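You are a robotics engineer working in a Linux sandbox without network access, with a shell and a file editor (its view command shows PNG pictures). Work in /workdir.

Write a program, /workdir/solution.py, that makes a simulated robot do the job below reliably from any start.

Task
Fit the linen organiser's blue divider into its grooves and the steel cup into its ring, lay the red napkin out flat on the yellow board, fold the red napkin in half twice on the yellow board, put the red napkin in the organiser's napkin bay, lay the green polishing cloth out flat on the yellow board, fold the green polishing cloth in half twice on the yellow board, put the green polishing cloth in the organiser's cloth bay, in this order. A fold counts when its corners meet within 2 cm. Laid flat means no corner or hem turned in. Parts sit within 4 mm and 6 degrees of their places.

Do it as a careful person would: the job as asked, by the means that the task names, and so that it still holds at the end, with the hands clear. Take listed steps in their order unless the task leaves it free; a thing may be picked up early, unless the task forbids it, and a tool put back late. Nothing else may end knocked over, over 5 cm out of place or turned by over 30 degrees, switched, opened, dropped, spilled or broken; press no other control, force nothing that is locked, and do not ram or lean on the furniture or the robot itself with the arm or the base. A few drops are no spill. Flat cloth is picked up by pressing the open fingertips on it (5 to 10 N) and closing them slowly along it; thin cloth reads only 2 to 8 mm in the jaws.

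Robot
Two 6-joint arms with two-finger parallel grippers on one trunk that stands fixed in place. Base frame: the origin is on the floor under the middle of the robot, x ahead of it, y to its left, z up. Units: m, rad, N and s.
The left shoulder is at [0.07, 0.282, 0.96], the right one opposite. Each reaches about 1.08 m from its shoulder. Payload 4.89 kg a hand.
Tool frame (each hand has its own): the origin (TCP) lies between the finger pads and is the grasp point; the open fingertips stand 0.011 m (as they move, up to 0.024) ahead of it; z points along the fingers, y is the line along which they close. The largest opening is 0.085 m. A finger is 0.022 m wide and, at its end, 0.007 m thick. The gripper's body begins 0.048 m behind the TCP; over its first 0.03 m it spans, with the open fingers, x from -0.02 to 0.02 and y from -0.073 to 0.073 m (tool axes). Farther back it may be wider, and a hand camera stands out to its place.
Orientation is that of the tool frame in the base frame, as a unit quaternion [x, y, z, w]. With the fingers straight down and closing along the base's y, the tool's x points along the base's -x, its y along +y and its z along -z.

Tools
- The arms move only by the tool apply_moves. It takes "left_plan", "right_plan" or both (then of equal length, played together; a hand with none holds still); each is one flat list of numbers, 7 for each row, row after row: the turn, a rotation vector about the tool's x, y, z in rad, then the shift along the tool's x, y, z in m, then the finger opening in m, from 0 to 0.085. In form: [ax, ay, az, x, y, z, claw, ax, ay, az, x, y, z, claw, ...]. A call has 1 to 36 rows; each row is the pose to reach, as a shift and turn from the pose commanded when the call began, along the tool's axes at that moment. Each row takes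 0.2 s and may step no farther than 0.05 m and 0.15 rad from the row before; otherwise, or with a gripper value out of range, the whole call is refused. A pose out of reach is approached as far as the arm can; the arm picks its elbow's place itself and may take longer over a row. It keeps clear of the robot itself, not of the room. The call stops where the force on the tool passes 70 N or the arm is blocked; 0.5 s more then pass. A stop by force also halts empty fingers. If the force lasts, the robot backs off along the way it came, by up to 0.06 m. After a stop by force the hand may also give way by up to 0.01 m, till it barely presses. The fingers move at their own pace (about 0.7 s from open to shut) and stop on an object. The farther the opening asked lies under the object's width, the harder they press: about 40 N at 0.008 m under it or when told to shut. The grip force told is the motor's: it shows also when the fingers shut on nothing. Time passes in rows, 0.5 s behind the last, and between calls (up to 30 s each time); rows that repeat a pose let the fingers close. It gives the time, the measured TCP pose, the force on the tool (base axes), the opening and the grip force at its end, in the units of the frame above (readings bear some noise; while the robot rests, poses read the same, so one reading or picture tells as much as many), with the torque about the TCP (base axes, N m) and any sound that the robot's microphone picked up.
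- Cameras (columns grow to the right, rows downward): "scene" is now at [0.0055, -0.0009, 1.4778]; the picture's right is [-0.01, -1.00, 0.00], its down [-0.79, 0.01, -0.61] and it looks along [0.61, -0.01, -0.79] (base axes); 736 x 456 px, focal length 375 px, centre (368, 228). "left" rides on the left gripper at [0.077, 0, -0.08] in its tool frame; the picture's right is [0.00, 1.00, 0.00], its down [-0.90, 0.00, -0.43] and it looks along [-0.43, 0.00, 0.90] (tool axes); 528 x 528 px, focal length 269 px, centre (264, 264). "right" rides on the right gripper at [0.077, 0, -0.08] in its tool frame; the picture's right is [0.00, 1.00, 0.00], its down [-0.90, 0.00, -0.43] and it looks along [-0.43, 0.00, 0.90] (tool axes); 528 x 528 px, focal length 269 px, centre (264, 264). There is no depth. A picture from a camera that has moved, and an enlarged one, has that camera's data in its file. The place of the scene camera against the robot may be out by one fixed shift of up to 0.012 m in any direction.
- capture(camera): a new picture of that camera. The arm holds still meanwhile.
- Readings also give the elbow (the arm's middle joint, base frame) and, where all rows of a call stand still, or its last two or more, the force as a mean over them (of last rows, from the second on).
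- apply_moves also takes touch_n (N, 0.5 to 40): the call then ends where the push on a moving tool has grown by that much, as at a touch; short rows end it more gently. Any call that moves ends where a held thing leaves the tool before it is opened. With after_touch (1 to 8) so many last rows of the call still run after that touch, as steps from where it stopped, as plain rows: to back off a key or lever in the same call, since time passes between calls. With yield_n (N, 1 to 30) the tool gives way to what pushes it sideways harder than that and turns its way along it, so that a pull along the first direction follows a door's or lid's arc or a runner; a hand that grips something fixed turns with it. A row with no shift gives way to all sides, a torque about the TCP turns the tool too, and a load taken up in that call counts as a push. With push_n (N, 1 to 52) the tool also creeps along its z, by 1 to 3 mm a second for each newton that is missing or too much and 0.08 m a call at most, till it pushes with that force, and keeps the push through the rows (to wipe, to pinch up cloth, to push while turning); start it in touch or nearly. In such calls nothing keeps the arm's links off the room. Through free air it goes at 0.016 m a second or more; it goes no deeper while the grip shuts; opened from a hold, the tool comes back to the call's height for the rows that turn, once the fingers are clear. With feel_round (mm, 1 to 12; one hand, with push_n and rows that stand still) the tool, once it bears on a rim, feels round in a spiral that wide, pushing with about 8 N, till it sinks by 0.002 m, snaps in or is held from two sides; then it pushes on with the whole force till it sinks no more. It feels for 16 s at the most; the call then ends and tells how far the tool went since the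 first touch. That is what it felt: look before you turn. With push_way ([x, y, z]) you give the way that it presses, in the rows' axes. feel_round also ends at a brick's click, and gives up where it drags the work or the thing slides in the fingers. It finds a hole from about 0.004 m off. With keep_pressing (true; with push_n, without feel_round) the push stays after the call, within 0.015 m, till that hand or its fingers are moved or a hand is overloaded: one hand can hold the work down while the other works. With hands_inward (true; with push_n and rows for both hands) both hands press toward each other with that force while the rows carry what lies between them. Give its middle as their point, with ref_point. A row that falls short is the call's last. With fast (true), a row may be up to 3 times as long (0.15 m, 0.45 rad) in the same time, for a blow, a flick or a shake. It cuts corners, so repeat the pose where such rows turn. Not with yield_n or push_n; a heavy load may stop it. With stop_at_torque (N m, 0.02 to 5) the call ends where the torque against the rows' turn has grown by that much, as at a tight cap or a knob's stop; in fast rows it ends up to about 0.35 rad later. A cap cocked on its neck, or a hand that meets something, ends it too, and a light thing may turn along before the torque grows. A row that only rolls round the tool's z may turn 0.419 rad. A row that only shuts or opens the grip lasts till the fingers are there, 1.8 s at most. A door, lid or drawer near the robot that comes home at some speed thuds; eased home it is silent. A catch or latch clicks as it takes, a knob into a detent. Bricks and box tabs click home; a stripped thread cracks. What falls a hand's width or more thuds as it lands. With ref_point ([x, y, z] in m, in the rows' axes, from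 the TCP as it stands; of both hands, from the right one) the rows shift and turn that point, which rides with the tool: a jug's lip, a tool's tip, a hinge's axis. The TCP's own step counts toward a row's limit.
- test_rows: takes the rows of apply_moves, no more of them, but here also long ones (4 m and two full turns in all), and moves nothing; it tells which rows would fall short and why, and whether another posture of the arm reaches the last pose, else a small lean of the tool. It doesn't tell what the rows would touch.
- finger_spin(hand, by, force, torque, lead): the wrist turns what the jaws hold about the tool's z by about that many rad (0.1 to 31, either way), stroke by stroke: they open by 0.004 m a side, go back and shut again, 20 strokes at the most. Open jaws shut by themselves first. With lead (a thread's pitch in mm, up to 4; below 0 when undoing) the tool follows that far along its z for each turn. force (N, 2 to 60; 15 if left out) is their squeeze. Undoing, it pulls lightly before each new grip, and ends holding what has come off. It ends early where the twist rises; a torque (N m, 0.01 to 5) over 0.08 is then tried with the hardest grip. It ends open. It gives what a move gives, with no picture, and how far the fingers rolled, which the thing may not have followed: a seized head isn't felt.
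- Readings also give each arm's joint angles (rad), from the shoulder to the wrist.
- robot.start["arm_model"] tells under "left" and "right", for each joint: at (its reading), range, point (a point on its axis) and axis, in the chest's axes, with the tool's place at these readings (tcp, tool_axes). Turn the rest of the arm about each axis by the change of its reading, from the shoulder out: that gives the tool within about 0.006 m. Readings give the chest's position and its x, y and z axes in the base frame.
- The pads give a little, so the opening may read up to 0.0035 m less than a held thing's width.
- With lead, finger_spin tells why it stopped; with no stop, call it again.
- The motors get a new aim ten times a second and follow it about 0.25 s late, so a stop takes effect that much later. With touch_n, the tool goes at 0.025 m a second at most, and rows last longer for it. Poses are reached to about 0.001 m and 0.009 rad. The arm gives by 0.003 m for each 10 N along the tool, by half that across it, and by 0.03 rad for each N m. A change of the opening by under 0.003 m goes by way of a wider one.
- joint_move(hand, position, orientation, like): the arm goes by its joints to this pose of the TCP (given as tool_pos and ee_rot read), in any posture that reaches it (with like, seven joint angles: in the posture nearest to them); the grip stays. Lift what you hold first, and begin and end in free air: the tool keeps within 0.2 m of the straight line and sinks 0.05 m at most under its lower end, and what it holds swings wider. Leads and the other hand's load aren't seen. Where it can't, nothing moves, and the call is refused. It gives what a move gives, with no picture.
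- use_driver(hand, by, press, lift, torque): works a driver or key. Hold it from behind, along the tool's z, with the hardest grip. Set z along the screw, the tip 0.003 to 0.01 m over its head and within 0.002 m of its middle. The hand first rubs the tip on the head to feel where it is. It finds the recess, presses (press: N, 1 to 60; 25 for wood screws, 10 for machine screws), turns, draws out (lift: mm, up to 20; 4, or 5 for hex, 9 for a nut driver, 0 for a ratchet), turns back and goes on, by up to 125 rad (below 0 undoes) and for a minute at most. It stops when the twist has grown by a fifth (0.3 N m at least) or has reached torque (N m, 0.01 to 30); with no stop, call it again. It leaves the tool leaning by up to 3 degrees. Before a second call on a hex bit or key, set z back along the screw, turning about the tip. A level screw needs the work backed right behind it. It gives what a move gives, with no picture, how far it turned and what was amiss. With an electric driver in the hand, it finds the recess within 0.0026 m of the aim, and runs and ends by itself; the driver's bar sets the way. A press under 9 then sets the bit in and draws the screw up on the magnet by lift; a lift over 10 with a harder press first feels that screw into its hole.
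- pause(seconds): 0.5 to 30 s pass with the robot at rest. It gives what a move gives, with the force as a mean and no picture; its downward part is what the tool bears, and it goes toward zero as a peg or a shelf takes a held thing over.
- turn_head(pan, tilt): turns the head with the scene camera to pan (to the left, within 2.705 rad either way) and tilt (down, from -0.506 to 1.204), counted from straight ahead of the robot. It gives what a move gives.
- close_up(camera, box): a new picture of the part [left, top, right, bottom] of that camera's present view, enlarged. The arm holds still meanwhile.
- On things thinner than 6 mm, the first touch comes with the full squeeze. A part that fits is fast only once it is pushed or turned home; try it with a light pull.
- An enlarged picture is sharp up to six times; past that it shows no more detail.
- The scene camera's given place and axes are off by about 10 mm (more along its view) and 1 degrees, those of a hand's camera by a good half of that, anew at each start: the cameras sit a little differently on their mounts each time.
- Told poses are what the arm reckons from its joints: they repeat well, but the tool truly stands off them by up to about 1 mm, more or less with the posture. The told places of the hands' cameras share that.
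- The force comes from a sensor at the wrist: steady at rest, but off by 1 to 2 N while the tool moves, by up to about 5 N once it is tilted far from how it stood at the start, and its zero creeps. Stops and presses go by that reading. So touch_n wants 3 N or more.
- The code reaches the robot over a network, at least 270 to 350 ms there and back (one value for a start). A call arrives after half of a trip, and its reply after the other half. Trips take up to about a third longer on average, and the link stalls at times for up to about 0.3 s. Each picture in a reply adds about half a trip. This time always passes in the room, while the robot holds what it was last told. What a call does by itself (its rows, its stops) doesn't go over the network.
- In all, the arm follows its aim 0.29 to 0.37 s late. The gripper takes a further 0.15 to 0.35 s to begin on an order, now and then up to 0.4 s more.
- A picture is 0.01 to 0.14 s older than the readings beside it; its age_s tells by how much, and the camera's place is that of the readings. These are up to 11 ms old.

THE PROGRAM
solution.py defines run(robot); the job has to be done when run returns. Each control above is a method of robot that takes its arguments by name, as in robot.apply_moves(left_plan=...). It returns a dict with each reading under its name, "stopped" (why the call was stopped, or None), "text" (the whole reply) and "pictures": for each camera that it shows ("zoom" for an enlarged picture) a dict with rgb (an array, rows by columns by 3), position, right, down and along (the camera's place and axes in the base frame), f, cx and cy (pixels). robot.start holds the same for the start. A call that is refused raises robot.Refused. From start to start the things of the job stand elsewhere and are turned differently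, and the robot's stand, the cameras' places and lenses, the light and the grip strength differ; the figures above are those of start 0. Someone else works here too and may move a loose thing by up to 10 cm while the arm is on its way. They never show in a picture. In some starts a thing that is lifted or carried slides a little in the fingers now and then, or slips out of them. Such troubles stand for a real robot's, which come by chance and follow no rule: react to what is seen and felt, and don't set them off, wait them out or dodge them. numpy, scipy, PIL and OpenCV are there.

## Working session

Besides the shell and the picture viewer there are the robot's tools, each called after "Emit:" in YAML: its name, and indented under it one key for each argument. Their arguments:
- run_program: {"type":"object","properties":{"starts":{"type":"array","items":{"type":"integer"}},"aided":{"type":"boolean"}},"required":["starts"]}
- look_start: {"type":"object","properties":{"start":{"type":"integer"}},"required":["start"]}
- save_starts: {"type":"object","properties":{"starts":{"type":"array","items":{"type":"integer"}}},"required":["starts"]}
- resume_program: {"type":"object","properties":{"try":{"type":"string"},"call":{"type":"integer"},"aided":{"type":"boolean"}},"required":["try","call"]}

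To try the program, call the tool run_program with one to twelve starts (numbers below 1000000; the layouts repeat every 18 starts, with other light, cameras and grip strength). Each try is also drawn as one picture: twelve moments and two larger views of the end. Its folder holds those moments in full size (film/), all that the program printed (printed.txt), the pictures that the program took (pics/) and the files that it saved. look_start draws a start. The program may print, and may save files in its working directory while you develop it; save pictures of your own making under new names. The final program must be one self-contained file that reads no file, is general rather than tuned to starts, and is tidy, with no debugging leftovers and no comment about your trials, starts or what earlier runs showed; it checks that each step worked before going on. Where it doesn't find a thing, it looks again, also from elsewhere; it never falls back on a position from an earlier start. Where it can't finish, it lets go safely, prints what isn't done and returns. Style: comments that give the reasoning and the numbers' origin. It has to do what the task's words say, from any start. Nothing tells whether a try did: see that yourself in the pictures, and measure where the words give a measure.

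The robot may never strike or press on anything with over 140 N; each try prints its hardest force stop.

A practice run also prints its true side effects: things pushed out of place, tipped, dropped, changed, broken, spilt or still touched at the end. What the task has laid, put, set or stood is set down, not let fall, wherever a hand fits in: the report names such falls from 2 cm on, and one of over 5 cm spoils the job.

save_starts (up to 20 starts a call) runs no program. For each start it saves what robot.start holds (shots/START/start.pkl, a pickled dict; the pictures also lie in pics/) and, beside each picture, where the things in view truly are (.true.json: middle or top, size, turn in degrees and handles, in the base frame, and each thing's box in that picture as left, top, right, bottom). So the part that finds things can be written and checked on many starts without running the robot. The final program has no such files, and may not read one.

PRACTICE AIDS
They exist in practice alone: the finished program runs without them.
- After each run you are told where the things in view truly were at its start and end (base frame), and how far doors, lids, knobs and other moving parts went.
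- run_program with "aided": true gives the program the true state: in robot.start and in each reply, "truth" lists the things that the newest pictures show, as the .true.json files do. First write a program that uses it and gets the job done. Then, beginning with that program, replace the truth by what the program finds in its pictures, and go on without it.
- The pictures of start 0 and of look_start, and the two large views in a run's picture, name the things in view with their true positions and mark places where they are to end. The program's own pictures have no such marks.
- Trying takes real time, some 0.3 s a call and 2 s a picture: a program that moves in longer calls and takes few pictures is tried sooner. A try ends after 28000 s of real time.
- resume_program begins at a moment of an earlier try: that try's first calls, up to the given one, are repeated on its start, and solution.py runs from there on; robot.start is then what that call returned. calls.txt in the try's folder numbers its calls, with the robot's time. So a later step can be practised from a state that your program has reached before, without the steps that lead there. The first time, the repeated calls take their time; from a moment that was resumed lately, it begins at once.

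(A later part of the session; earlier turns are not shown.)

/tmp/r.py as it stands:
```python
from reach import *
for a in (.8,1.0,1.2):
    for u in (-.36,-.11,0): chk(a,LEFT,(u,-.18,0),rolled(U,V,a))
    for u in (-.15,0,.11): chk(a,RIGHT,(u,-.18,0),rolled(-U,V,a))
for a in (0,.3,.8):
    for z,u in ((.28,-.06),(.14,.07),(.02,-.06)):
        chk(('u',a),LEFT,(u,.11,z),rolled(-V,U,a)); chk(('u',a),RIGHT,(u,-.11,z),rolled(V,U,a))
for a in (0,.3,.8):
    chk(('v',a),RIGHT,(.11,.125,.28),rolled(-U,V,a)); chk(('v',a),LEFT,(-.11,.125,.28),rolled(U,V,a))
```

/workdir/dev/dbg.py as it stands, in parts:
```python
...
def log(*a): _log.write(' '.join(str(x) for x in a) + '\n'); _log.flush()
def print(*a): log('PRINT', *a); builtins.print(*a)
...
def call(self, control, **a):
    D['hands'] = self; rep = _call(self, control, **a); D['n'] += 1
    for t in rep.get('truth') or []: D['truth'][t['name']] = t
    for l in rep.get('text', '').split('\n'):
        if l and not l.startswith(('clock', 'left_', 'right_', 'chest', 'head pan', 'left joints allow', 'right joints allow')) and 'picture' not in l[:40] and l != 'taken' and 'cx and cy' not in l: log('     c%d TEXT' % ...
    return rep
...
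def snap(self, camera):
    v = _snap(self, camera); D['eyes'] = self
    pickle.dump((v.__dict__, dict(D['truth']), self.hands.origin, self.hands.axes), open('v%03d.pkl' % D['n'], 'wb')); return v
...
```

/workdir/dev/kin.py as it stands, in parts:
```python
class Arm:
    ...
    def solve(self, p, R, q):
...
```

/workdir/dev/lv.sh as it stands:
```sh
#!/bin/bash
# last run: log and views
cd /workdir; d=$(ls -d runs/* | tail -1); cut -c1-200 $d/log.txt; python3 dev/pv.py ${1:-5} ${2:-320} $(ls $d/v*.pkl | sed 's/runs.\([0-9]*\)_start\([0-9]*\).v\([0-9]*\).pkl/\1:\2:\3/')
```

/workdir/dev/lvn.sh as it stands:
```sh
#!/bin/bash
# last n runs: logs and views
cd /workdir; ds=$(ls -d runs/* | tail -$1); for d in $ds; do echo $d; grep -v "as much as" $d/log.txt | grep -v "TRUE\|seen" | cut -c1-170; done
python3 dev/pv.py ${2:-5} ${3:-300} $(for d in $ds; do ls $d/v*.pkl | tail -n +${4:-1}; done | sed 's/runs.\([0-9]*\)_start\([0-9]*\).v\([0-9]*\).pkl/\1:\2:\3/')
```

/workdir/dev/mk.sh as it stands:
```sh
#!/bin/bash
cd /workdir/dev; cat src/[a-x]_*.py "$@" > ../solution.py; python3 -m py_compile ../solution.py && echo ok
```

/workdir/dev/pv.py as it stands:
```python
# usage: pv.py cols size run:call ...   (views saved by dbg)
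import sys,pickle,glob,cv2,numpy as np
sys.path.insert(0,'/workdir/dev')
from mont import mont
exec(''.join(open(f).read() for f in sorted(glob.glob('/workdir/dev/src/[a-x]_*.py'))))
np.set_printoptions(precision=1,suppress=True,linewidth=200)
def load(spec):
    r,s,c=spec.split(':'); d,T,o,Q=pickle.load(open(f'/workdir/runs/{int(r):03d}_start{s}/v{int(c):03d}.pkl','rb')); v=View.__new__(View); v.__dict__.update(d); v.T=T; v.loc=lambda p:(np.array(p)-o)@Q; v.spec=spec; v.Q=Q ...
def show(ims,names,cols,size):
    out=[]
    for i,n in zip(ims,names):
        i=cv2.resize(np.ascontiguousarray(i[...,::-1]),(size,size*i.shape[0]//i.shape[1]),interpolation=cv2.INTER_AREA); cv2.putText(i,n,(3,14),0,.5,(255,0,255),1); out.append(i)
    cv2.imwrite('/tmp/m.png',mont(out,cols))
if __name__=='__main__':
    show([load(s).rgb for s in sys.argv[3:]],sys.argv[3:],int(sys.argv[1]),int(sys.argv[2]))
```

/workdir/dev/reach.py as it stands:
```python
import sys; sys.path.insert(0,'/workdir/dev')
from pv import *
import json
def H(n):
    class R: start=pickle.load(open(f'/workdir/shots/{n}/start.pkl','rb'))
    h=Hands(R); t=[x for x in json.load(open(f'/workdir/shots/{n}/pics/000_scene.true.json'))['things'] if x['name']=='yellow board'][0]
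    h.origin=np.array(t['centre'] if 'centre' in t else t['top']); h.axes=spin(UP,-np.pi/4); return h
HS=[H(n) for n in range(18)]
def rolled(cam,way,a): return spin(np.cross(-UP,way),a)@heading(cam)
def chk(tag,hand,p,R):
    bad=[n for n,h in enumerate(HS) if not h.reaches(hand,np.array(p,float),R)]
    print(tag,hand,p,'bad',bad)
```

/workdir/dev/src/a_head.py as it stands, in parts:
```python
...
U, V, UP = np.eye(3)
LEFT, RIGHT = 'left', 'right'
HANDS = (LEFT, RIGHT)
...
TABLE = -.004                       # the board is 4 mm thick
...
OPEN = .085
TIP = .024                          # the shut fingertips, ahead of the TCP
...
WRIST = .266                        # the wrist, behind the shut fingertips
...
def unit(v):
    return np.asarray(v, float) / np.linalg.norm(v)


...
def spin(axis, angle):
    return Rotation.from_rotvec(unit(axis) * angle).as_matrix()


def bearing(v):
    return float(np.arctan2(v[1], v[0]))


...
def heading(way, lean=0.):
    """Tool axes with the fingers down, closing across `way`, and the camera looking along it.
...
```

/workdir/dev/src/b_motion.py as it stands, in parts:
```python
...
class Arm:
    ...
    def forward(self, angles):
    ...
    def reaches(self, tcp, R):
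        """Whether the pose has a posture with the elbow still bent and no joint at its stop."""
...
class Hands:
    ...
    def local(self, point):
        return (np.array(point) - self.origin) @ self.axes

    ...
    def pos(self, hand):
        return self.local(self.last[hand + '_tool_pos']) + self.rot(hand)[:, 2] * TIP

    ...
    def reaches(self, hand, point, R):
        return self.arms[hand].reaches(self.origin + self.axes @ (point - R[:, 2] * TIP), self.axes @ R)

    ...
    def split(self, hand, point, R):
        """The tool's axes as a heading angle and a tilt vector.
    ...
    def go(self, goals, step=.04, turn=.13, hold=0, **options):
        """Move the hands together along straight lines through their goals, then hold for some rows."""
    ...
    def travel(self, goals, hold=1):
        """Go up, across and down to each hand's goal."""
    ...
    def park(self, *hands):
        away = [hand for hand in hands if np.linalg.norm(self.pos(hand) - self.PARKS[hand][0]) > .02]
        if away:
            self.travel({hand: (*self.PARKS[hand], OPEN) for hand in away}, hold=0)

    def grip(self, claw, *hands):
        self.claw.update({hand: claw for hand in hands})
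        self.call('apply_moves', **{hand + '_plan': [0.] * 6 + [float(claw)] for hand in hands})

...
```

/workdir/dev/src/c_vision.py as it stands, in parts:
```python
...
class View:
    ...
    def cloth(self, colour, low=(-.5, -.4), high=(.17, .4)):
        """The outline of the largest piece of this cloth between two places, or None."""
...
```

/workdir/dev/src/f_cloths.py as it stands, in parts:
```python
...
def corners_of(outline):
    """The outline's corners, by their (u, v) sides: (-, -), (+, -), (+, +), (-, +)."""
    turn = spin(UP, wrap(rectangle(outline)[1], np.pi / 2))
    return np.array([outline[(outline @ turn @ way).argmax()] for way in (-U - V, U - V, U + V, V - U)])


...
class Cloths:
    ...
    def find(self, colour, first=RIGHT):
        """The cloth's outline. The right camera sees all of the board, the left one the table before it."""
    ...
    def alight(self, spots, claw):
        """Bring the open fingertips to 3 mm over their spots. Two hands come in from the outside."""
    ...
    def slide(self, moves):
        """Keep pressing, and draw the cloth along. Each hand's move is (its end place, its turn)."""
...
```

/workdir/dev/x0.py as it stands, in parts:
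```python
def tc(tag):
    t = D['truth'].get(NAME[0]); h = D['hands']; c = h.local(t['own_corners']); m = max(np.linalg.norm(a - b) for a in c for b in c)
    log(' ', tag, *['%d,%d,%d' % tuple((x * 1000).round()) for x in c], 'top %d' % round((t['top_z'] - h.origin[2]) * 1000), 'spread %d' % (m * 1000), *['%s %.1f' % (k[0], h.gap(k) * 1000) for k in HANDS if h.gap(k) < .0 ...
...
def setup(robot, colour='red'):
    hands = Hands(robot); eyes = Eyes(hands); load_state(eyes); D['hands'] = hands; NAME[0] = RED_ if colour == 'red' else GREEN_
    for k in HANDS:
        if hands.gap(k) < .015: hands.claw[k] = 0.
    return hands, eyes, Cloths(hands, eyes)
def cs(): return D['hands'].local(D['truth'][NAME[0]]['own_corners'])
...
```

```bash
cd /workdir; echo $PYTHONPATH; cp /tmp/r.py dev/r1.py; python3 dev/r1.py
```

```text
0.8 left (-0.36, -0.18, 0) bad []
0.8 left (-0.11, -0.18, 0) bad []
0.8 left (0, -0.18, 0) bad [5, 7]
0.8 right (-0.15, -0.18, 0) bad []
0.8 right (0, -0.18, 0) bad []
0.8 right (0.11, -0.18, 0) bad []
1.0 left (-0.36, -0.18, 0) bad []
1.0 left (-0.11, -0.18, 0) bad []
1.0 left (0, -0.18, 0) bad [5, 7]
1.0 right (-0.15, -0.18, 0) bad [11, 16]
1.0 right (0, -0.18, 0) bad []
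1.0 right (0.11, -0.18, 0) bad []
1.2 left (-0.36, -0.18, 0) bad []
1.2 left (-0.11, -0.18, 0) bad []
1.2 left (0, -0.18, 0) bad [5, 7, 11]
1.2 right (-0.15, -0.18, 0) bad [0, 2, 3, 4, 5, 7, 11, 12, 14, 15, 16]
1.2 right (0, -0.18, 0) bad []
1.2 right (0.11, -0.18, 0) bad []
('u', 0) left (-0.06, 0.11, 0.28) bad []
('u', 0) right (-0.06, -0.11, 0.28) bad []
('u', 0) left (0.07, 0.11, 0.14) bad [0, 5, 7, 8, 11, 14]
('u', 0) right (0.07, -0.11, 0.14) bad []
('u', 0) left (-0.06, 0.11, 0.02) bad []
('u', 0) right (-0.06, -0.11, 0.02) bad []
('u', 0.3) left (-0.06, 0.11, 0.28) bad []
('u', 0.3) right (-0.06, -0.11, 0.28) bad []
('u', 0.3) left (0.07, 0.11, 0.14) bad []
('u', 0.3) right (0.07, -0.11, 0.14) bad []
('u', 0.3) left (-0.06, 0.11, 0.02) bad []
('u', 0.3) right (-0.06, -0.11, 0.02) bad []
('u', 0.8) left (-0.06, 0.11, 0.28) bad []
('u', 0.8) right (-0.06, -0.11, 0.28) bad []
('u', 0.8) left (0.07, 0.11, 0.14) bad []
('u', 0.8) right (0.07, -0.11, 0.14) bad []
('u', 0.8) left (-0.06, 0.11, 0.02) bad []
('u', 0.8) right (-0.06, -0.11, 0.02) bad []
('v', 0) right (0.11, 0.125, 0.28) bad [0, 1, 2, 3, 6, 8, 9, 10, 12, 13, 14, 15, 17]
('v', 0) left (-0.11, 0.125, 0.28) bad []
('v', 0.3) right (0.11, 0.125, 0.28) bad [8, 10]
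('v', 0.3) left (-0.11, 0.125, 0.28) bad []
('v', 0.8) right (0.11, 0.125, 0.28) bad []
('v', 0.8) left (-0.11, 0.125, 0.28) bad []
```

```bash
cd /workdir; cat > dev/x9.py <<'E'
EDGE = -.177
def rolled(cam, way, a): return spin(np.cross(-UP, way), a) @ heading(cam)
def grasp(hands, eyes, us, roll=1.0, claw=.05):
    cams = {LEFT: U, RIGHT: -U}
    Rs = {h: rolled(cams[h], V, roll) for h in us}
    tips = {h: np.array([u, EDGE, TABLE + .002]) - Rs[h][:, 2] * .003 for h, u in us.items()}
    hands.park(*set(HANDS) - set(us))
    hands.travel({h: (tips[h] + np.array([0, -.06, .02]), Rs[h], claw) for h in us}, hold=0)
    hands.go({h: [(tips[h] + np.array([0, -y, z]), None, None) for y, z in ((.04, 0), (0, 0))] for h in us}, step=.01, hold=2)
    eyes.snap(RIGHT); tc('open')
    hands.grip(0, *us); eyes.snap(RIGHT); tc('shut')
def run(robot):
    hands, eyes, cl = setup(robot)
    try:
        c = corners_of(eyes.snap(RIGHT).cloth('red')); tc('start')
        hem = (c[0] + c[1]) / 2; ang = -bearing(c[1] - c[0]); p = hem + spin(UP, -ang) @ V * .065
        cl.alight({RIGHT: (p, spin(UP, -ang) @ heading(V))}, .07)
        cl.slide({RIGHT: (np.array([0, EDGE - .022 + .065, 0]), ang)}); eyes.snap(RIGHT); tc('slid')
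        grasp(hands, eyes, {LEFT: -.105, RIGHT: .105})
        w = (hands.pos(RIGHT) - hands.pos(LEFT))[0] / 2
        def to(stops, step=.02, hold=0):
            goals = {h: [] for h in HANDS}
            for mid, yaw, roll in stops:
                T = spin(UP, yaw)
                for h, s in ((LEFT, -1), (RIGHT, 1)):
                    goals[h].append((np.array(mid) + T @ U * s * w, T @ rolled(-s * U, V, roll), None))
            hands.go(goals, step=step, hold=hold)
        L, x0, q = .232, -.0625, -np.pi / 2
        to([((0, -.175, .03), 0, 1.0), ((0, -.08, .15), 0, .6), ((0, -.02, L + .03), 0, .3)], hold=1); eyes.snap(RIGHT); tc('up')
        to([((-.09 * k, -.02 * (1 - k), L + .03), q * k, .3) for k in np.linspace(0, 1, 9)[1:]], hold=4); eyes.snap(RIGHT); tc('turned')
        to([((x0 - .01, 0, L - .004), q, .3), ((x0 + .03, 0, L - .018), q, .3), ((x0 + .135, 0, .108), q, .3)], .012, 1); eyes.snap(RIGHT); tc('half')
        to([((x0 + .04, 0, .035), q, .9)], .012, 1); eyes.snap(RIGHT); eyes.snap(LEFT); tc('near')
        free = cs()[2:]; x = free[:, 0].mean(); y = free[:, 1].mean()
        to([((x + .016, y, .012), q, .9)], .01, 1); eyes.snap(RIGHT); tc('down')
        hands.grip(.016, *HANDS); eyes.snap(RIGHT); tc('opened')
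        to([((x - .02, y, .014), q, .9), ((x - .04, y, .06), q, .9)], .008)
        cl.find('red'); tc('FOLDED')
    except Exception: log(traceback.format_exc())
E
dev/mk.sh dbg.py x0.py x9.py
```

```text
ok
```

Emit:
resume_program:
  try: "038_start137"
  call: 115
  aided: true

```text
start 137: the program ran to its end; ended at 316 s after 28 calls; force stops 0; side effects: none; picture: runs/041_start137/film.png
truly, at the start (base frame, m): divider middle [0.793, -0.017, 0.773], turned -44.0 degrees; straw cup middle [0.706, 0.089, 0.775], turned 134.0 degrees; red napkin middle [0.441, -0.019, 0.741], its own corners [[0.259, -0.011, 0.741], [0.426, -0.196, 0.739], [0.615, -0.029, 0.745], [0.447, 0.156, 0.741]], 100% lying open; yellow board top [0.651, -0.151, 0.744], turned -45.0 degrees; organiser's napkin bay top [0.799, -0.371, 0.745], turned -45.0 degrees; green polishing cloth middle [0.555, 0.155, 0.74], its own corners [[0.375, 0.159, 0.711], [0.534, -0.028, 0.742], [0.734, 0.139, 0.741], [0.565, 0.329, 0.718]], 100% lying open; organiser's cloth bay top [0.922, -0.247, 0.745], turned -45.0 degrees; measure leaflet middle [0.885, 0.388, 0.873], turned 45.0 degrees; divider rest middle [0.793, -0.017, 0.75], turned -44.0 degrees; valve spring middle [0.933, 0.028, 0.763], turned 135.0 degrees; linen organiser middle [0.84, -0.288, 0.757], turned -45.0 degrees; plunger middle [0.99, 0.085, 0.777], turned 135.0 degrees
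truly, at the end (base frame, m): divider middle [0.863, -0.309, 0.772], turned -45.0 degrees; straw cup middle [0.882, -0.123, 0.78], turned 123.0 degrees; red napkin middle [0.603, -0.202, 0.743], its own corners [[0.422, -0.203, 0.73], [0.601, -0.378, 0.733], [0.776, -0.202, 0.745], [0.598, -0.027, 0.745]], 100% lying open; yellow board top [0.651, -0.151, 0.744], turned -45.0 degrees; organiser's napkin bay top [0.8, -0.37, 0.745], turned -45.0 degrees; green polishing cloth middle [0.59, 0.136, 0.741], its own corners [[0.405, 0.181, 0.74], [0.545, -0.039, 0.744], [0.763, 0.089, 0.741], [0.632, 0.312, 0.741]], 100% lying open; organiser's cloth bay top [0.923, -0.247, 0.745], turned -45.0 degrees; divider rest middle [0.801, -0.024, 0.75], turned -48.0 degrees; linen organiser middle [0.84, -0.288, 0.757], turned -45.0 degrees; valve spring middle [0.933, 0.028, 0.763], turned 135.0 degrees; chamber seal middle [0.993, -0.032, 0.761], turned 135.0 degrees
```

```bash
cd /workdir; dev/lv.sh 4 400
```

```text
  start -123,-130,0 127,-125,0 123,127,0 -125,121,0 top 2 spread 356
  slid -125,-199,-15 124,-196,-13 125,53,0 -124,51,0 top 1 spread 355
     c7 TEXT left hand out of reach, approached as far as the arm can: row 15 (row 15: the arm would meet the other arm; short by 0.02 m and 0.035 rad)
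     c7 TEXT right hand out of reach, approached as far as the arm can: row 15 (row 15: the arm would meet the other arm; short by 0.005 m and 0.07 rad)
     c8 TEXT stops so far: 1
     c8 TEXT stopped in row 2 (left hand): the arm was blocked (arm near the other arm); the commanded pose is now the measured one
  open -125,-199,-15 124,-196,-13 125,53,0 -124,51,0 top 1 spread 355
     c10 TEXT stops so far: 1
  shut -125,-199,-15 124,-196,-13 125,53,0 -124,51,0 top 1 spread 355 l 0.0 r 0.0
     c12 TEXT left hand out of reach, approached as far as the arm can: row 1 (row 1: the arm would meet the other arm; short by 0.011 m and 0.017 rad)
     c12 TEXT right hand out of reach, approached as far as the arm can: row 1 (row 1: the arm would meet the other arm; short by 0.01 m and 0.035 rad)
     c12 TEXT stops so far: 2
     c12 TEXT stopped in row 2 (left hand): the arm was blocked (arm near the other arm); the commanded pose is now the measured one
  up -125,-199,-15 124,-196,-13 125,53,0 -124,51,0 top 1 spread 355 l 0.0 r 0.0
     c14 TEXT stops so far: 2
  turned -125,-199,-15 124,-196,-13 125,53,0 -124,51,0 top 1 spread 355 l 0.0 r 0.0
     c16 TEXT stops so far: 2
  half -125,-199,-15 124,-196,-13 125,53,0 -124,51,0 top 1 spread 355 l 0.0 r 0.0
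     c18 TEXT stops so far: 2
  near -125,-199,-15 124,-196,-13 125,53,0 -124,51,0 top 1 spread 355 l 0.0 r 0.0
     c21 TEXT stops so far: 2
  down -125,-199,-15 124,-196,-13 125,53,0 -124,51,0 top 1 spread 355 l 0.0 r 0.0
     c23 TEXT stops so far: 2
  opened -125,-199,-15 124,-196,-13 125,53,0 -124,51,0 top 1 spread 355 l 15.6 r 15.9
     c25 TEXT stops so far: 2
     c26 TEXT stops so far: 2
     c27 TEXT stops so far: 2
  FOLDED -126,-198,-15 124,-196,-12 125,52,0 -125,51,0 top 2 spread 354
```

View /tmp/m.png

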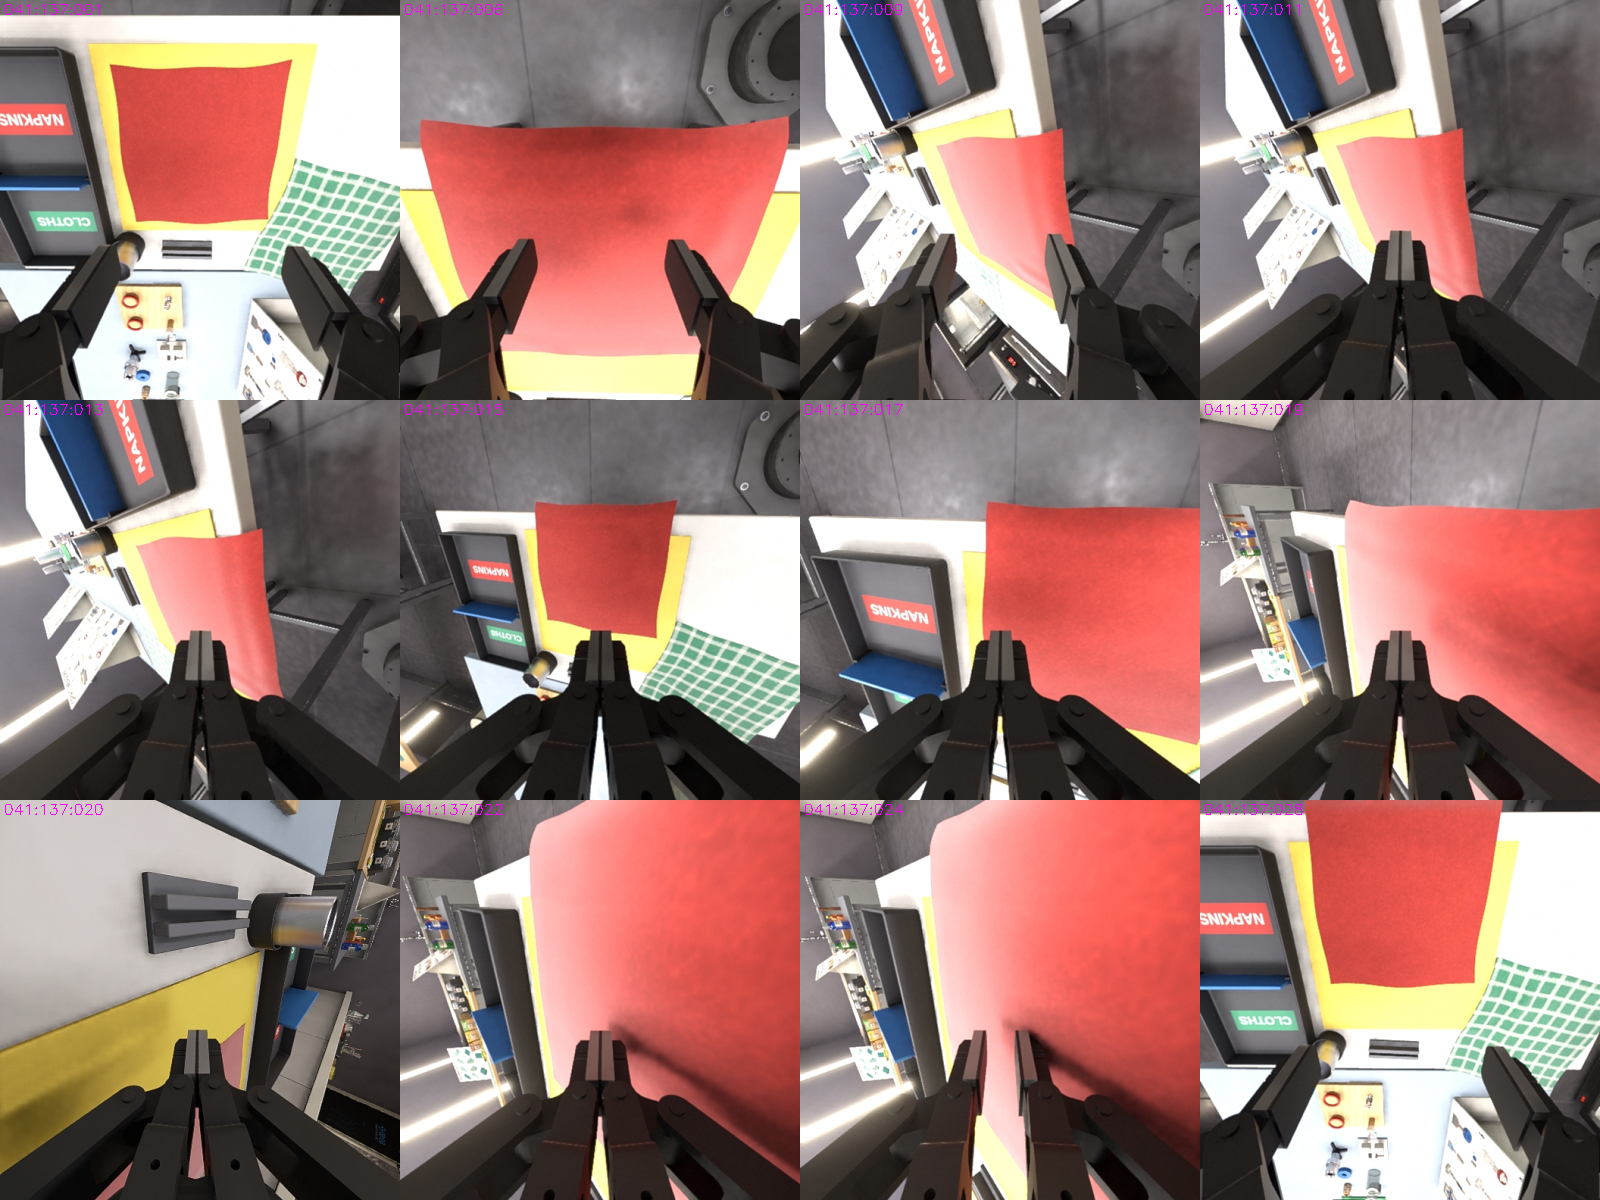

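```bash
cd /workdir; cat >> dev/reach.py <<'E'
def ik(h,hand,point,R):
    arm=h.arms[hand]; tcp=h.origin+h.axes@(point-R[:,2]*TIP); R=h.axes@R; angles=arm.rest.copy()
    for _ in range(60):
        at,turned,points,axes=arm.forward(angles)
        error=np.r_[tcp-at,Rotation.from_matrix(R@turned.T).as_rotvec()*.3]
        if np.linalg.norm(error)<3e-4: return angles,h.local(points),axes@h.axes
        J=np.c_[np.cross(axes,at-points),axes*.3].T
        step=J.T@np.linalg.solve(J@J.T+1e-4*np.eye(6),error); angles+=step*min(1,.5/np.abs(step).max()); angles[2]=max(angles[2],.02)
E
cat > dev/r1.py <<'E'
from reach import *
np.set_printoptions(precision=2)
for n in (11,10):
  h=HS[n]
  for hand,u,cam in ((LEFT,-.105,U),(RIGHT,.105,-U)):
    a,p,ax=ik(h,hand,np.array([u,-.24,.03]),rolled(cam,V,1.0)); print(n,hand,a); print(np.c_[p,ax])
print(h.arms[LEFT].limits)
print([np.round(h.local(h.arms[RIGHT].points[0])[:2],2) for h in HS])
E
python3 dev/r1.py; ls runs/041_start137/film
```

```text
11 left [1.19 1.17 0.82 1.44 2.46 0.67]
[[-0.82 -0.01  0.22  0.    0.   -1.  ]
 [-0.88 -0.14  0.22  0.39  0.92  0.  ]
 [-0.46 -0.17  0.38  0.39  0.92 -0.  ]
 [-0.13 -0.31  0.23 -0.39 -0.92  0.  ]
 [-0.18 -0.43  0.23  0.79 -0.33 -0.52]
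 [-0.11 -0.38  0.12 -0.   -0.84  0.54]]
11 right [-0.75  0.62  2.55  3.22  0.57 -3.08]
[[-0.23 -0.61  0.22  0.    0.    1.  ]
 [-0.23 -0.47  0.22 -0.03  1.    0.  ]
 [ 0.02 -0.59  0.56 -0.03  1.    0.  ]
 [ 0.01 -0.59  0.17  0.03 -1.   -0.  ]
 [ 0.   -0.47  0.17 -1.   -0.03 -0.05]
 [ 0.1  -0.38  0.12  0.    0.84 -0.54]]
10 left [0.97 0.82 1.65 2.19 2.55 0.33]
[[-0.72 -0.21  0.22  0.    0.   -1.  ]
 [-0.75 -0.35  0.22  0.18  0.98  0.  ]
 [-0.42 -0.28  0.51  0.18  0.98 -0.  ]
 [-0.18 -0.32  0.2  -0.18 -0.98  0.  ]
 [-0.2  -0.45  0.2   0.95 -0.17 -0.27]
 [-0.11 -0.38  0.12 -0.   -0.84  0.54]]
10 right [-0.14  0.85  2.29  3.89  0.84 -2.19]
[[-0.13 -0.81  0.22  0.    0.    1.  ]
 [-0.21 -0.7   0.22 -0.6   0.8   0.  ]
 [ 0.12 -0.61  0.5  -0.6   0.8   0.  ]
 [ 0.12 -0.61  0.11  0.6  -0.8  -0.  ]
 [ 0.05 -0.51  0.11 -0.58 -0.44 -0.68]
 [ 0.1  -0.38  0.12 -0.    0.84 -0.54]]
[[-2.97  2.97]
 [-1.66  1.95]
 [ 0.03  2.86]
 [-1.15  4.76]
 [-2.97  2.97]
 [-3.05  3.05]]
[array([-0.23, -0.71]), array([-0.18, -0.76]), array([-0.18, -0.71]), array([-0.13, -0.71]), array([-0.18, -0.66]), array([-0.28, -0.61]), array([-0.08, -0.76]), array([-0.28, -0.61]), array([-0.23, -0.76]), array([-0.18, -0.76]), array([-0.13, -0.81]), array([-0.23, -0.61]), array([-0.13, -0.71]), array([-0.13, -0.76]), array([-0.23, -0.71]), array([-0.13, -0.71]), array([-0.18, -0.61]), array([-0.08, -0.76])]
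00_261s.png
01_261s.png
02_276s.png
03_276s.png
04_276s.png
05_295s.png
06_295s.png
07_312s.png
08_312s.png
09_312s.png
10_316s.png
11_316s.png
```

View /workdir/runs/041_start137/film.png

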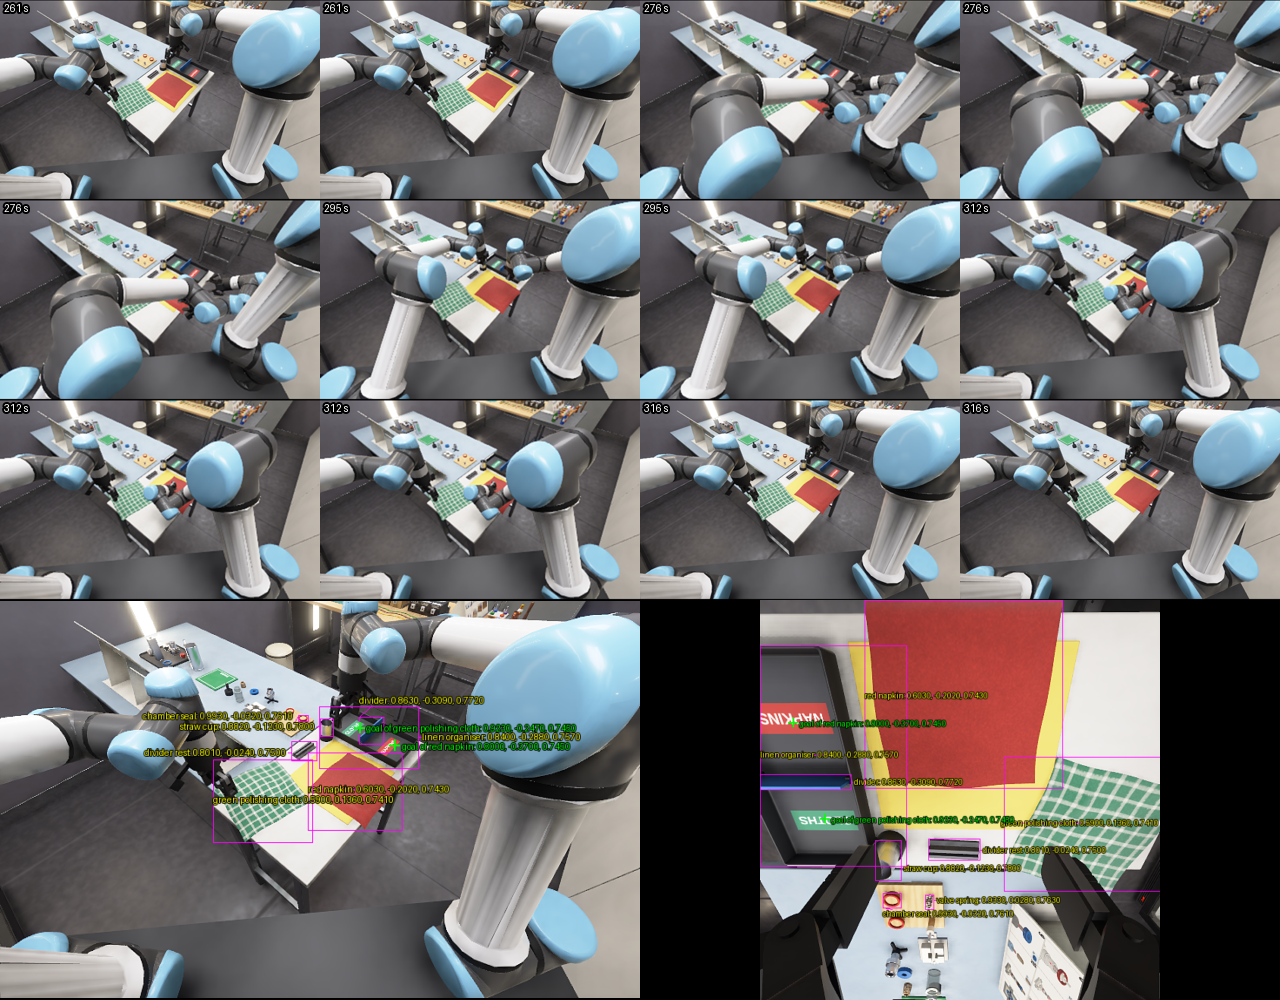

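View /workdir/runs/041_start137/film/03_276s.png

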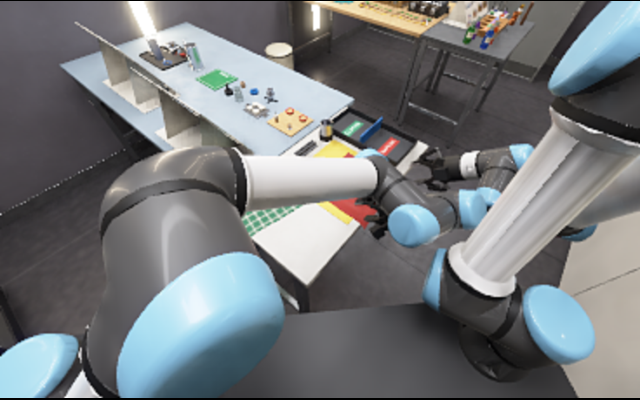

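```bash
cd /workdir; sed -n 120,126p runs/041_start137/calls.txt | cut -c1-400; python3 - <<'E'
import pickle
s=pickle.load(open('/workdir/shots/11/start.pkl','rb'))
import numpy as np
np.set_printoptions(precision=3,suppress=True)
for k,v in s['arm_model']['right'].items(): print(k,np.array(v))
print(s['chest position'])
E
```

```text
120 271.6 s apply_moves
121 271.8 s capture
122 275.9 s apply_moves
123 277.0 s apply_moves
124 277.3 s capture
125 279.4 s apply_moves
126 279.8 s capture
at [ 0.134 -0.018  0.     1.792  1.773  1.571  0.134]
range [[-2.967  2.967]
 [-1.658  1.955]
 [ 0.     0.   ]
 [ 0.035  2.862]
 [-1.152  4.765]
 [-2.967  2.967]
 [-3.054  3.054]]
point [[ 0.06  -0.42   0.   ]
 [ 0.042 -0.283  0.   ]
 [ 0.042 -0.283  0.   ]
 [ 0.051 -0.414  0.425]
 [ 0.432 -0.363  0.346]
 [ 0.415 -0.237  0.346]
 [ 0.514 -0.224  0.246]]
axis [[ 0.     0.     1.   ]
 [-0.134  0.991  0.   ]
 [ 0.     0.     0.   ]
 [-0.134  0.991  0.   ]
 [ 0.134 -0.991  0.   ]
 [-0.991 -0.134  0.   ]
 [-0.     0.    -1.   ]]
slides [False False False False False False False]
tcp [ 0.514 -0.224  0.104]
tool_axes [[-1.  0.  0.]
 [ 0.  1.  0.]
 [-0.  0. -1.]]
[0.0001, -0.0002, 0.9599]
```

```bash
cd /workdir; cat >> dev/reach.py <<'E'
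def rolled(cam,way,a,lean=0): return spin(np.cross(-UP,way),a)@heading(cam,lean)
def balls(h,hand,point,R):
    s=ik(h,hand,np.array(point,float),R)
    if s is None: return None
    a,p,ax=s; wc=np.array(point)-R[:,2]*WRIST; n=unit(p[1]-p[0]); out=[]
    for A,B,r in ((p[0]-UP*.15,p[0],.07),(p[0],p[1]+n*.02,.06),(p[1],p[2]+n*.131,.055),(p[2]+n*.15,p[2],.055),(p[2],p[3],.04),(p[3]-n*.02,p[4],.04),(p[4]-unit(wc-p[4])*.01,wc,.04),(wc-R[:,2]*.02,point-R[:,2]*.09,.042)):
        out+=[np.r_[A+(B-A)*t,r] for t in np.linspace(0,1,12)]
    return np.array(out),a
def clear(h,l,r):
    A=balls(h,LEFT,*l); B=balls(h,RIGHT,*r)
    if A is None or B is None or not h.reaches(LEFT,np.array(l[0]),l[1]) or not h.reaches(RIGHT,np.array(r[0]),r[1]): return -9
    A,B=A[0],B[0]; return (np.linalg.norm(A[:,None,:3]-B[None,:,:3],axis=2)-A[:,None,3]-B[None,:,3]).min()
E
cat > dev/r1.py <<'E'
from reach import *
L=(5,11,16,4,0,12,10,6)
def row(tag,l,r): print(tag,[int(1000*clear(HS[n],l,r)) for n in L])
print(L)
for th in (.8,1.0):
  for lL,lR in ((0,0),(.3,0),(.6,0),(.8,0),(0,.3),(.3,.3),(.6,.3),(.3,-.3),(.6,-.3)):
    for v in (-.18,-.215):
        row((th,lL,lR,v),((-.105,v,0),rolled(U,V,th,lL)),((.105,v,0),rolled(-U,V,th,lR))) if v==-.215 else 0
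print('seq')
row('L first, R parked',((-.105,-.22,0),rolled(U,V,1.0)),((.08,-.3,.19),heading(V)))
row('L first, R cam',((-.105,-.22,0),rolled(U,V,1.0)),((0,0,.24),heading(V)))
for a in (0,.3,.5): row(('L up',a),((-.105,-.18,0),rolled(U,V,a)),((.105,-.22,0),rolled(-U,V,1.0)))
E
python3 dev/r1.py
```

```text
(5, 11, 16, 4, 0, 12, 10, 6)
(0.8, 0, 0, -0.215) [24, -1, -17, 37, 51, 65, 87, 86]
(0.8, 0.3, 0, -0.215) [2, -17, -47, 10, 81, 64, 152, 130]
(0.8, 0.6, 0, -0.215) [-8, -15, 0, 37, 86, 101, 177, 173]
(0.8, 0.8, 0, -0.215) [19, 31, 54, 84, 118, 147, 191, 191]
(0.8, 0, 0.3, -0.215) [-9000, -9000, -9000, 33, 93, 72, 133, 113]
(0.8, 0.3, 0.3, -0.215) [-9000, -9000, -9000, 5, 78, 56, 169, 120]
(0.8, 0.6, 0.3, -0.215) [-9000, -9000, -9000, 37, 82, 99, 203, 167]
(0.8, 0.3, -0.3, -0.215) [7, -7, -36, 24, 70, 75, 98, 99]
(0.8, 0.6, -0.3, -0.215) [-3, -13, -4, 42, 97, 111, 143, 143]
(1.0, 0, 0, -0.215) [7, -29, -49, 4, 53, 53, 94, 89]
(1.0, 0.3, 0, -0.215) [-4, -14, -33, -5, 60, 38, 146, 100]
(1.0, 0.6, 0, -0.215) [-2, -3, 16, 33, 69, 87, 177, 152]
(1.0, 0.8, 0, -0.215) [26, 42, 69, 84, 106, 138, 191, 191]
(1.0, 0, 0.3, -0.215) [8, -28, -49, -9000, -9000, 47, 133, 88]
(1.0, 0.3, 0.3, -0.215) [-3, -14, -33, -9000, -9000, 34, 142, 92]
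(1.0, 0.6, 0.3, -0.215) [-2, -3, 16, -9000, -9000, 87, 180, 149]
(1.0, 0.3, -0.3, -0.215) [-1, -11, -30, 5, 64, 53, 104, 104]
(1.0, 0.6, -0.3, -0.215) [0, -4, 10, 33, 77, 92, 143, 143]
seq
L first, R parked [57, 22, -6, 43, 106, 89, 182, 136]
L first, R cam [104, 79, 51, 98, 142, 133, 140, 156]
('L up', 0) [159, 159, 159, 159, 159, 159, 159, 159]
('L up', 0.3) [121, 108, 100, 136, 147, 147, 147, 147]
('L up', 0.5) [83, 65, 53, 91, 132, 123, 140, 140]
```

```bash
cd /workdir; python3 - <<'E'
s=open('dev/x9.py').read()
a=s.index('def rolled'); b=s.index('def run')
s=s[:a]+'''def rolled(cam, way, a): return spin(np.cross(-UP, way), a) @ heading(cam, -.2 * (cam[0] < 0))
def grasp(hands, eyes, h, u, cam, roll=1.0, claw=.05):
    R = rolled(cam, V, roll)
    tip = np.array([u, EDGE, TABLE + .002]) - rolled(U, V, roll)[:, 2] * .004
    hands.travel({h: (tip + np.array([0, -.035, .0]), R, claw)}, hold=0)
    hands.go({h: (tip, None, None)}, step=.01, hold=2)
    eyes.snap(h); tc('open')
    hands.grip(0, h); eyes.snap(h); tc('shut')
'''+s[b:]
s=s.replace("grasp(hands, eyes, {LEFT: -.105, RIGHT: .105})","""hands.travel({RIGHT: (np.array([0, 0, .24]), heading(V), OPEN)}, hold=0)
        grasp(hands, eyes, LEFT, -.108, U); hands.go({LEFT: (hands.pos(LEFT) + UP * .008 + V * .003, rolled(U, V, .55), None)})
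        grasp(hands, eyes, RIGHT, .108, -U)""").replace("((0, -.175, .03), 0, 1.0)","((0, -.17, .03), 0, .6)").replace("eyes.snap(RIGHT); tc('slid')","tc('slid')").replace("eyes.snap(RIGHT); tc('up')","tc('up')")
open('dev/x9.py','w').write(s)
E
sed -i "s/'taken' and/'taken' and 'stops so far' not in l and/" dev/dbg.py; dev/mk.sh dbg.py x0.py x9.py
```

```text
ok
```

Emit:
resume_program:
  try: "038_start137"
  call: 115
  aided: true

```text
start 137: the program ran to its end; ended at 296 s after 22 calls; force stops 0; side effects: red napkin is still touched; picture: runs/042_start137/film.png
truly, at the start (base frame, m): divider middle [0.793, -0.017, 0.773], turned -44.0 degrees; straw cup middle [0.706, 0.089, 0.775], turned 134.0 degrees; red napkin middle [0.441, -0.019, 0.741], its own corners [[0.259, -0.011, 0.741], [0.426, -0.196, 0.739], [0.615, -0.029, 0.745], [0.447, 0.156, 0.741]], 100% lying open; yellow board top [0.651, -0.151, 0.744], turned -45.0 degrees; organiser's napkin bay top [0.799, -0.371, 0.745], turned -45.0 degrees; green polishing cloth middle [0.555, 0.155, 0.74], its own corners [[0.375, 0.159, 0.711], [0.534, -0.028, 0.742], [0.734, 0.139, 0.741], [0.565, 0.329, 0.718]], 100% lying open; organiser's cloth bay top [0.922, -0.247, 0.745], turned -45.0 degrees; measure leaflet middle [0.885, 0.388, 0.873], turned 45.0 degrees; divider rest middle [0.793, -0.017, 0.75], turned -44.0 degrees; valve spring middle [0.933, 0.028, 0.763], turned 135.0 degrees; linen organiser middle [0.84, -0.288, 0.757], turned -45.0 degrees; plunger middle [0.99, 0.085, 0.777], turned 135.0 degrees
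truly, at the end (base frame, m): divider middle [0.863, -0.309, 0.772], turned -45.0 degrees; straw cup middle [0.882, -0.123, 0.78], turned 123.0 degrees; red napkin middle [0.599, -0.202, 0.746], its own corners [[0.451, -0.18, 0.762], [0.589, -0.377, 0.736], [0.771, -0.203, 0.745], [0.592, -0.028, 0.745]], 99% lying open; yellow board top [0.651, -0.151, 0.744], turned -45.0 degrees; organiser's napkin bay top [0.8, -0.37, 0.745], turned -45.0 degrees; green polishing cloth middle [0.59, 0.136, 0.741], its own corners [[0.405, 0.181, 0.74], [0.545, -0.039, 0.744], [0.763, 0.089, 0.741], [0.632, 0.312, 0.741]], 100% lying open; organiser's cloth bay top [0.923, -0.247, 0.745], turned -45.0 degrees; linen organiser middle [0.84, -0.288, 0.757], turned -45.0 degrees; divider rest middle [0.808, -0.034, 0.75], turned -46.0 degrees
```

```bash
cd /workdir; dev/lvn.sh 1 4 400 2
```

```text
runs/042_start137
  start -123,-130,0 127,-125,0 123,127,0 -125,121,0 top 2 spread 356
  slid -125,-199,-15 124,-196,-13 125,53,0 -124,51,0 top 1 spread 355
  open -125,-199,-15 124,-196,-13 125,53,0 -124,51,0 top 1 spread 355
  shut -124,-178,-1 119,-201,-15 122,48,0 -127,47,0 top 8 spread 349 l 1.6
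     c13 TEXT right hand out of reach, approached as far as the arm can: row 9 (row 9: the arm would meet the other arm; short by 0.005 m and 0.035 rad)
     c14 TEXT right hand out of reach, approached as far as the arm can: row 1 (row 1: the arm would meet the other arm; short by 0.01 m and 0.0 rad)
  open -124,-176,5 117,-203,-13 122,48,0 -129,46,0 top 18 spread 349 l 1.6
  shut -124,-176,5 117,-203,-13 122,48,0 -129,46,0 top 18 spread 349 l 1.6 r 0.0
     c18 TEXT left hand out of reach, approached as far as the arm can: row 1 (row 1: the arm would meet the other arm; short by 0.003 m and 0.0 rad)
     c18 TEXT right hand out of reach, approached as far as the arm can: row 1 (row 1: the arm would meet the other arm; short by 0.016 m and 0.087 rad)
  up -124,-176,5 117,-203,-13 122,48,0 -129,46,0 top 18 spread 349 l 1.6 r 0.0
     c19 TEXT left hand out of reach, approached as far as the arm can: row 1 (row 1: the arm would meet the other arm; short by 0.02 m and 0.017 rad)
  turned -124,-176,5 117,-203,-13 122,48,0 -129,46,0 top 18 spread 349 l 1.6 r 0.0
     c21 TEXT left hand out of reach, approached as far as the arm can: row 2 (row 2: the arm would meet the other arm; short by 0.004 m and 0.017 rad)
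Traceback (most recent call last):
  File "solution.py", line 1101, in run
    to([((x0 - .01, 0, L - .004), q, .3), ((x0 + .03, 0, L - .018), q, .3), ((x0 + .135, 0, .108), q, .3)], .012, 1); eyes.snap(RIGHT); tc('half')
    ~~^^^^^^^^^^^^^^^^^^^^^^^^^^^^^^^^^^^^^^^^^^^^^^^^^^^^^^^^^^^^^^^^^^^^^^^^^^^^^^^^^^^^^^^^^^^^^^^^^^^^^^^^^^^^^^
  File "solution.py", line 1097, in to
    hands.go(goals, step=step, hold=hold)
    ~~~~~~~~^^^^^^^^^^^^^^^^^^^^^^^^^^^^^
  File "solution.py", line 225, in go
    return self.play({hand: path[1:] + path[-1:] * hold for hand, path in paths.items()}, **options)
           ~~~~~~~~~^^^^^^^^^^^^^^^^^^^^^^^^^^^^^^^^^^^^^^^^^^^^^^^^^^^^^^^^^^^^^^^^^^^^^^^^^^^^^^^^
  File "solution.py", line 186, in play
    stopped = self.call('apply_moves', **plans, **options)['stopped']
              ~~~~~~~~~^^^^^^^^^^^^^^^^^^^^^^^^^^^^^^^^^^^
  File "solution.py", line 1034, in call
    D['hands'] = self; rep = _call(self, control, **a); D['n'] += 1
                             ~~~~~^^^^^^^^^^^^^^^^^^^^
  File "solution.py", line 143, in call
    reply = getattr(self.robot, control)(**arguments)
Refused: row 1 steps farther than a row can; nothing moved
```

View /tmp/m.png

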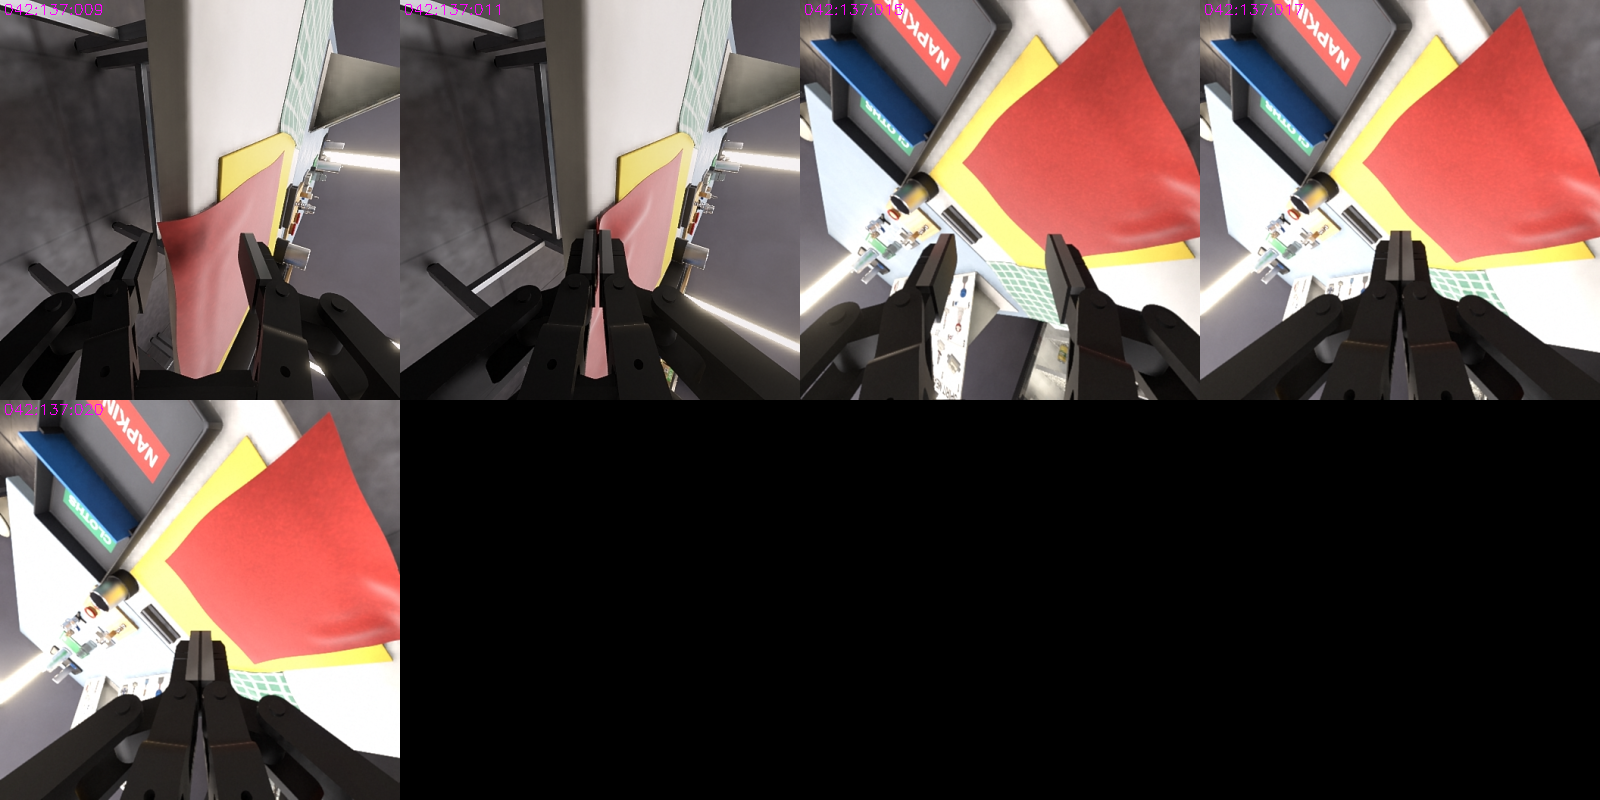

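```bash
cd /workdir; cat >> dev/reach.py <<'E'
def path(h,hand,a,b,n=12):
    s=h.split(hand,*a); c=h.split(hand,*b)-s; out=[]
    for part in np.linspace(0,1,n):
        angle,*tilt=s+c*part; out.append((a[0]+(b[0]-a[0])*part,Rotation.from_rotvec(tilt).as_matrix()@heading([np.cos(angle),np.sin(angle)])))
    return out
E
cat > dev/r1.py <<'E'
from reach import *
A=np.array
for n in (11,16,5):
 h=HS[n]
 for lp,lR in (((-.108,-.177,.008),rolled(U,V,.55)),((-.108,-.177,.008),rolled(U,V,.3)),((-.108,-.177,.008),rolled(U,V,.55,.4)),((-.108,-.177,.008),rolled(U,V,.55,-.3))):
  print(n,[int(1000*clear(h,(lp,lR),r)) for r in path(h,RIGHT,(A([0,0,.24]),heading(V)),(A([.108,-.215,.1]),rolled(-U,V,1.0,-.2)),14)])
h=HS[11]
print([int(1000*clear(h,l,r)) for l,r in zip(path(h,LEFT,(A([-.4,.1,.19]),heading(U)),(A([-.105,-.24,.1]),rolled(U,V,1.0)),14),path(h,RIGHT,(A([0,-.134,.1]),heading(V)),(A([.105,-.24,.1]),rolled(-U,V,1.0)),14))])
E
python3 dev/r1.py
```

```text
11 [148, 148, 138, 131, 121, 87, 55, 27, 6, -3, 2, 21, 45, 66]
11 [135, 129, 126, 101, 70, 44, 24, 14, 18, 33, 56, 81, 109, 120]
11 [131, 133, 131, 129, 123, 114, 105, 95, 84, 73, 63, 53, 45, 39]
11 [101, 83, 67, 55, 47, 43, 39, 18, 2, -11, -14, -3, 9, 30]
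16 [144, 145, 135, 127, 120, 86, 54, 27, 8, 1, 8, 26, 50, 53]
16 [133, 127, 124, 100, 70, 45, 26, 19, 24, 40, 61, 86, 110, 107]
16 [125, 125, 124, 118, 110, 102, 93, 83, 73, 63, 53, 45, 39, 36]
16 [99, 81, 65, 52, 44, 40, 40, 19, 0, -12, -13, -3, 9, 30]
5 [156, 150, 140, 133, 124, 89, 57, 28, 5, -6, -1, 16, 41, 68]
5 [137, 131, 128, 102, 71, 43, 22, 11, 13, 28, 50, 77, 105, 124]
5 [143, 145, 140, 133, 126, 118, 111, 103, 95, 87, 79, 72, 62, 54]
5 [103, 84, 69, 56, 48, 44, 38, 18, 2, -10, -15, -4, 9, 30]
[374, 350, 324, 297, 268, 238, 191, 144, 100, 59, 26, 1, -22, -9000]
```

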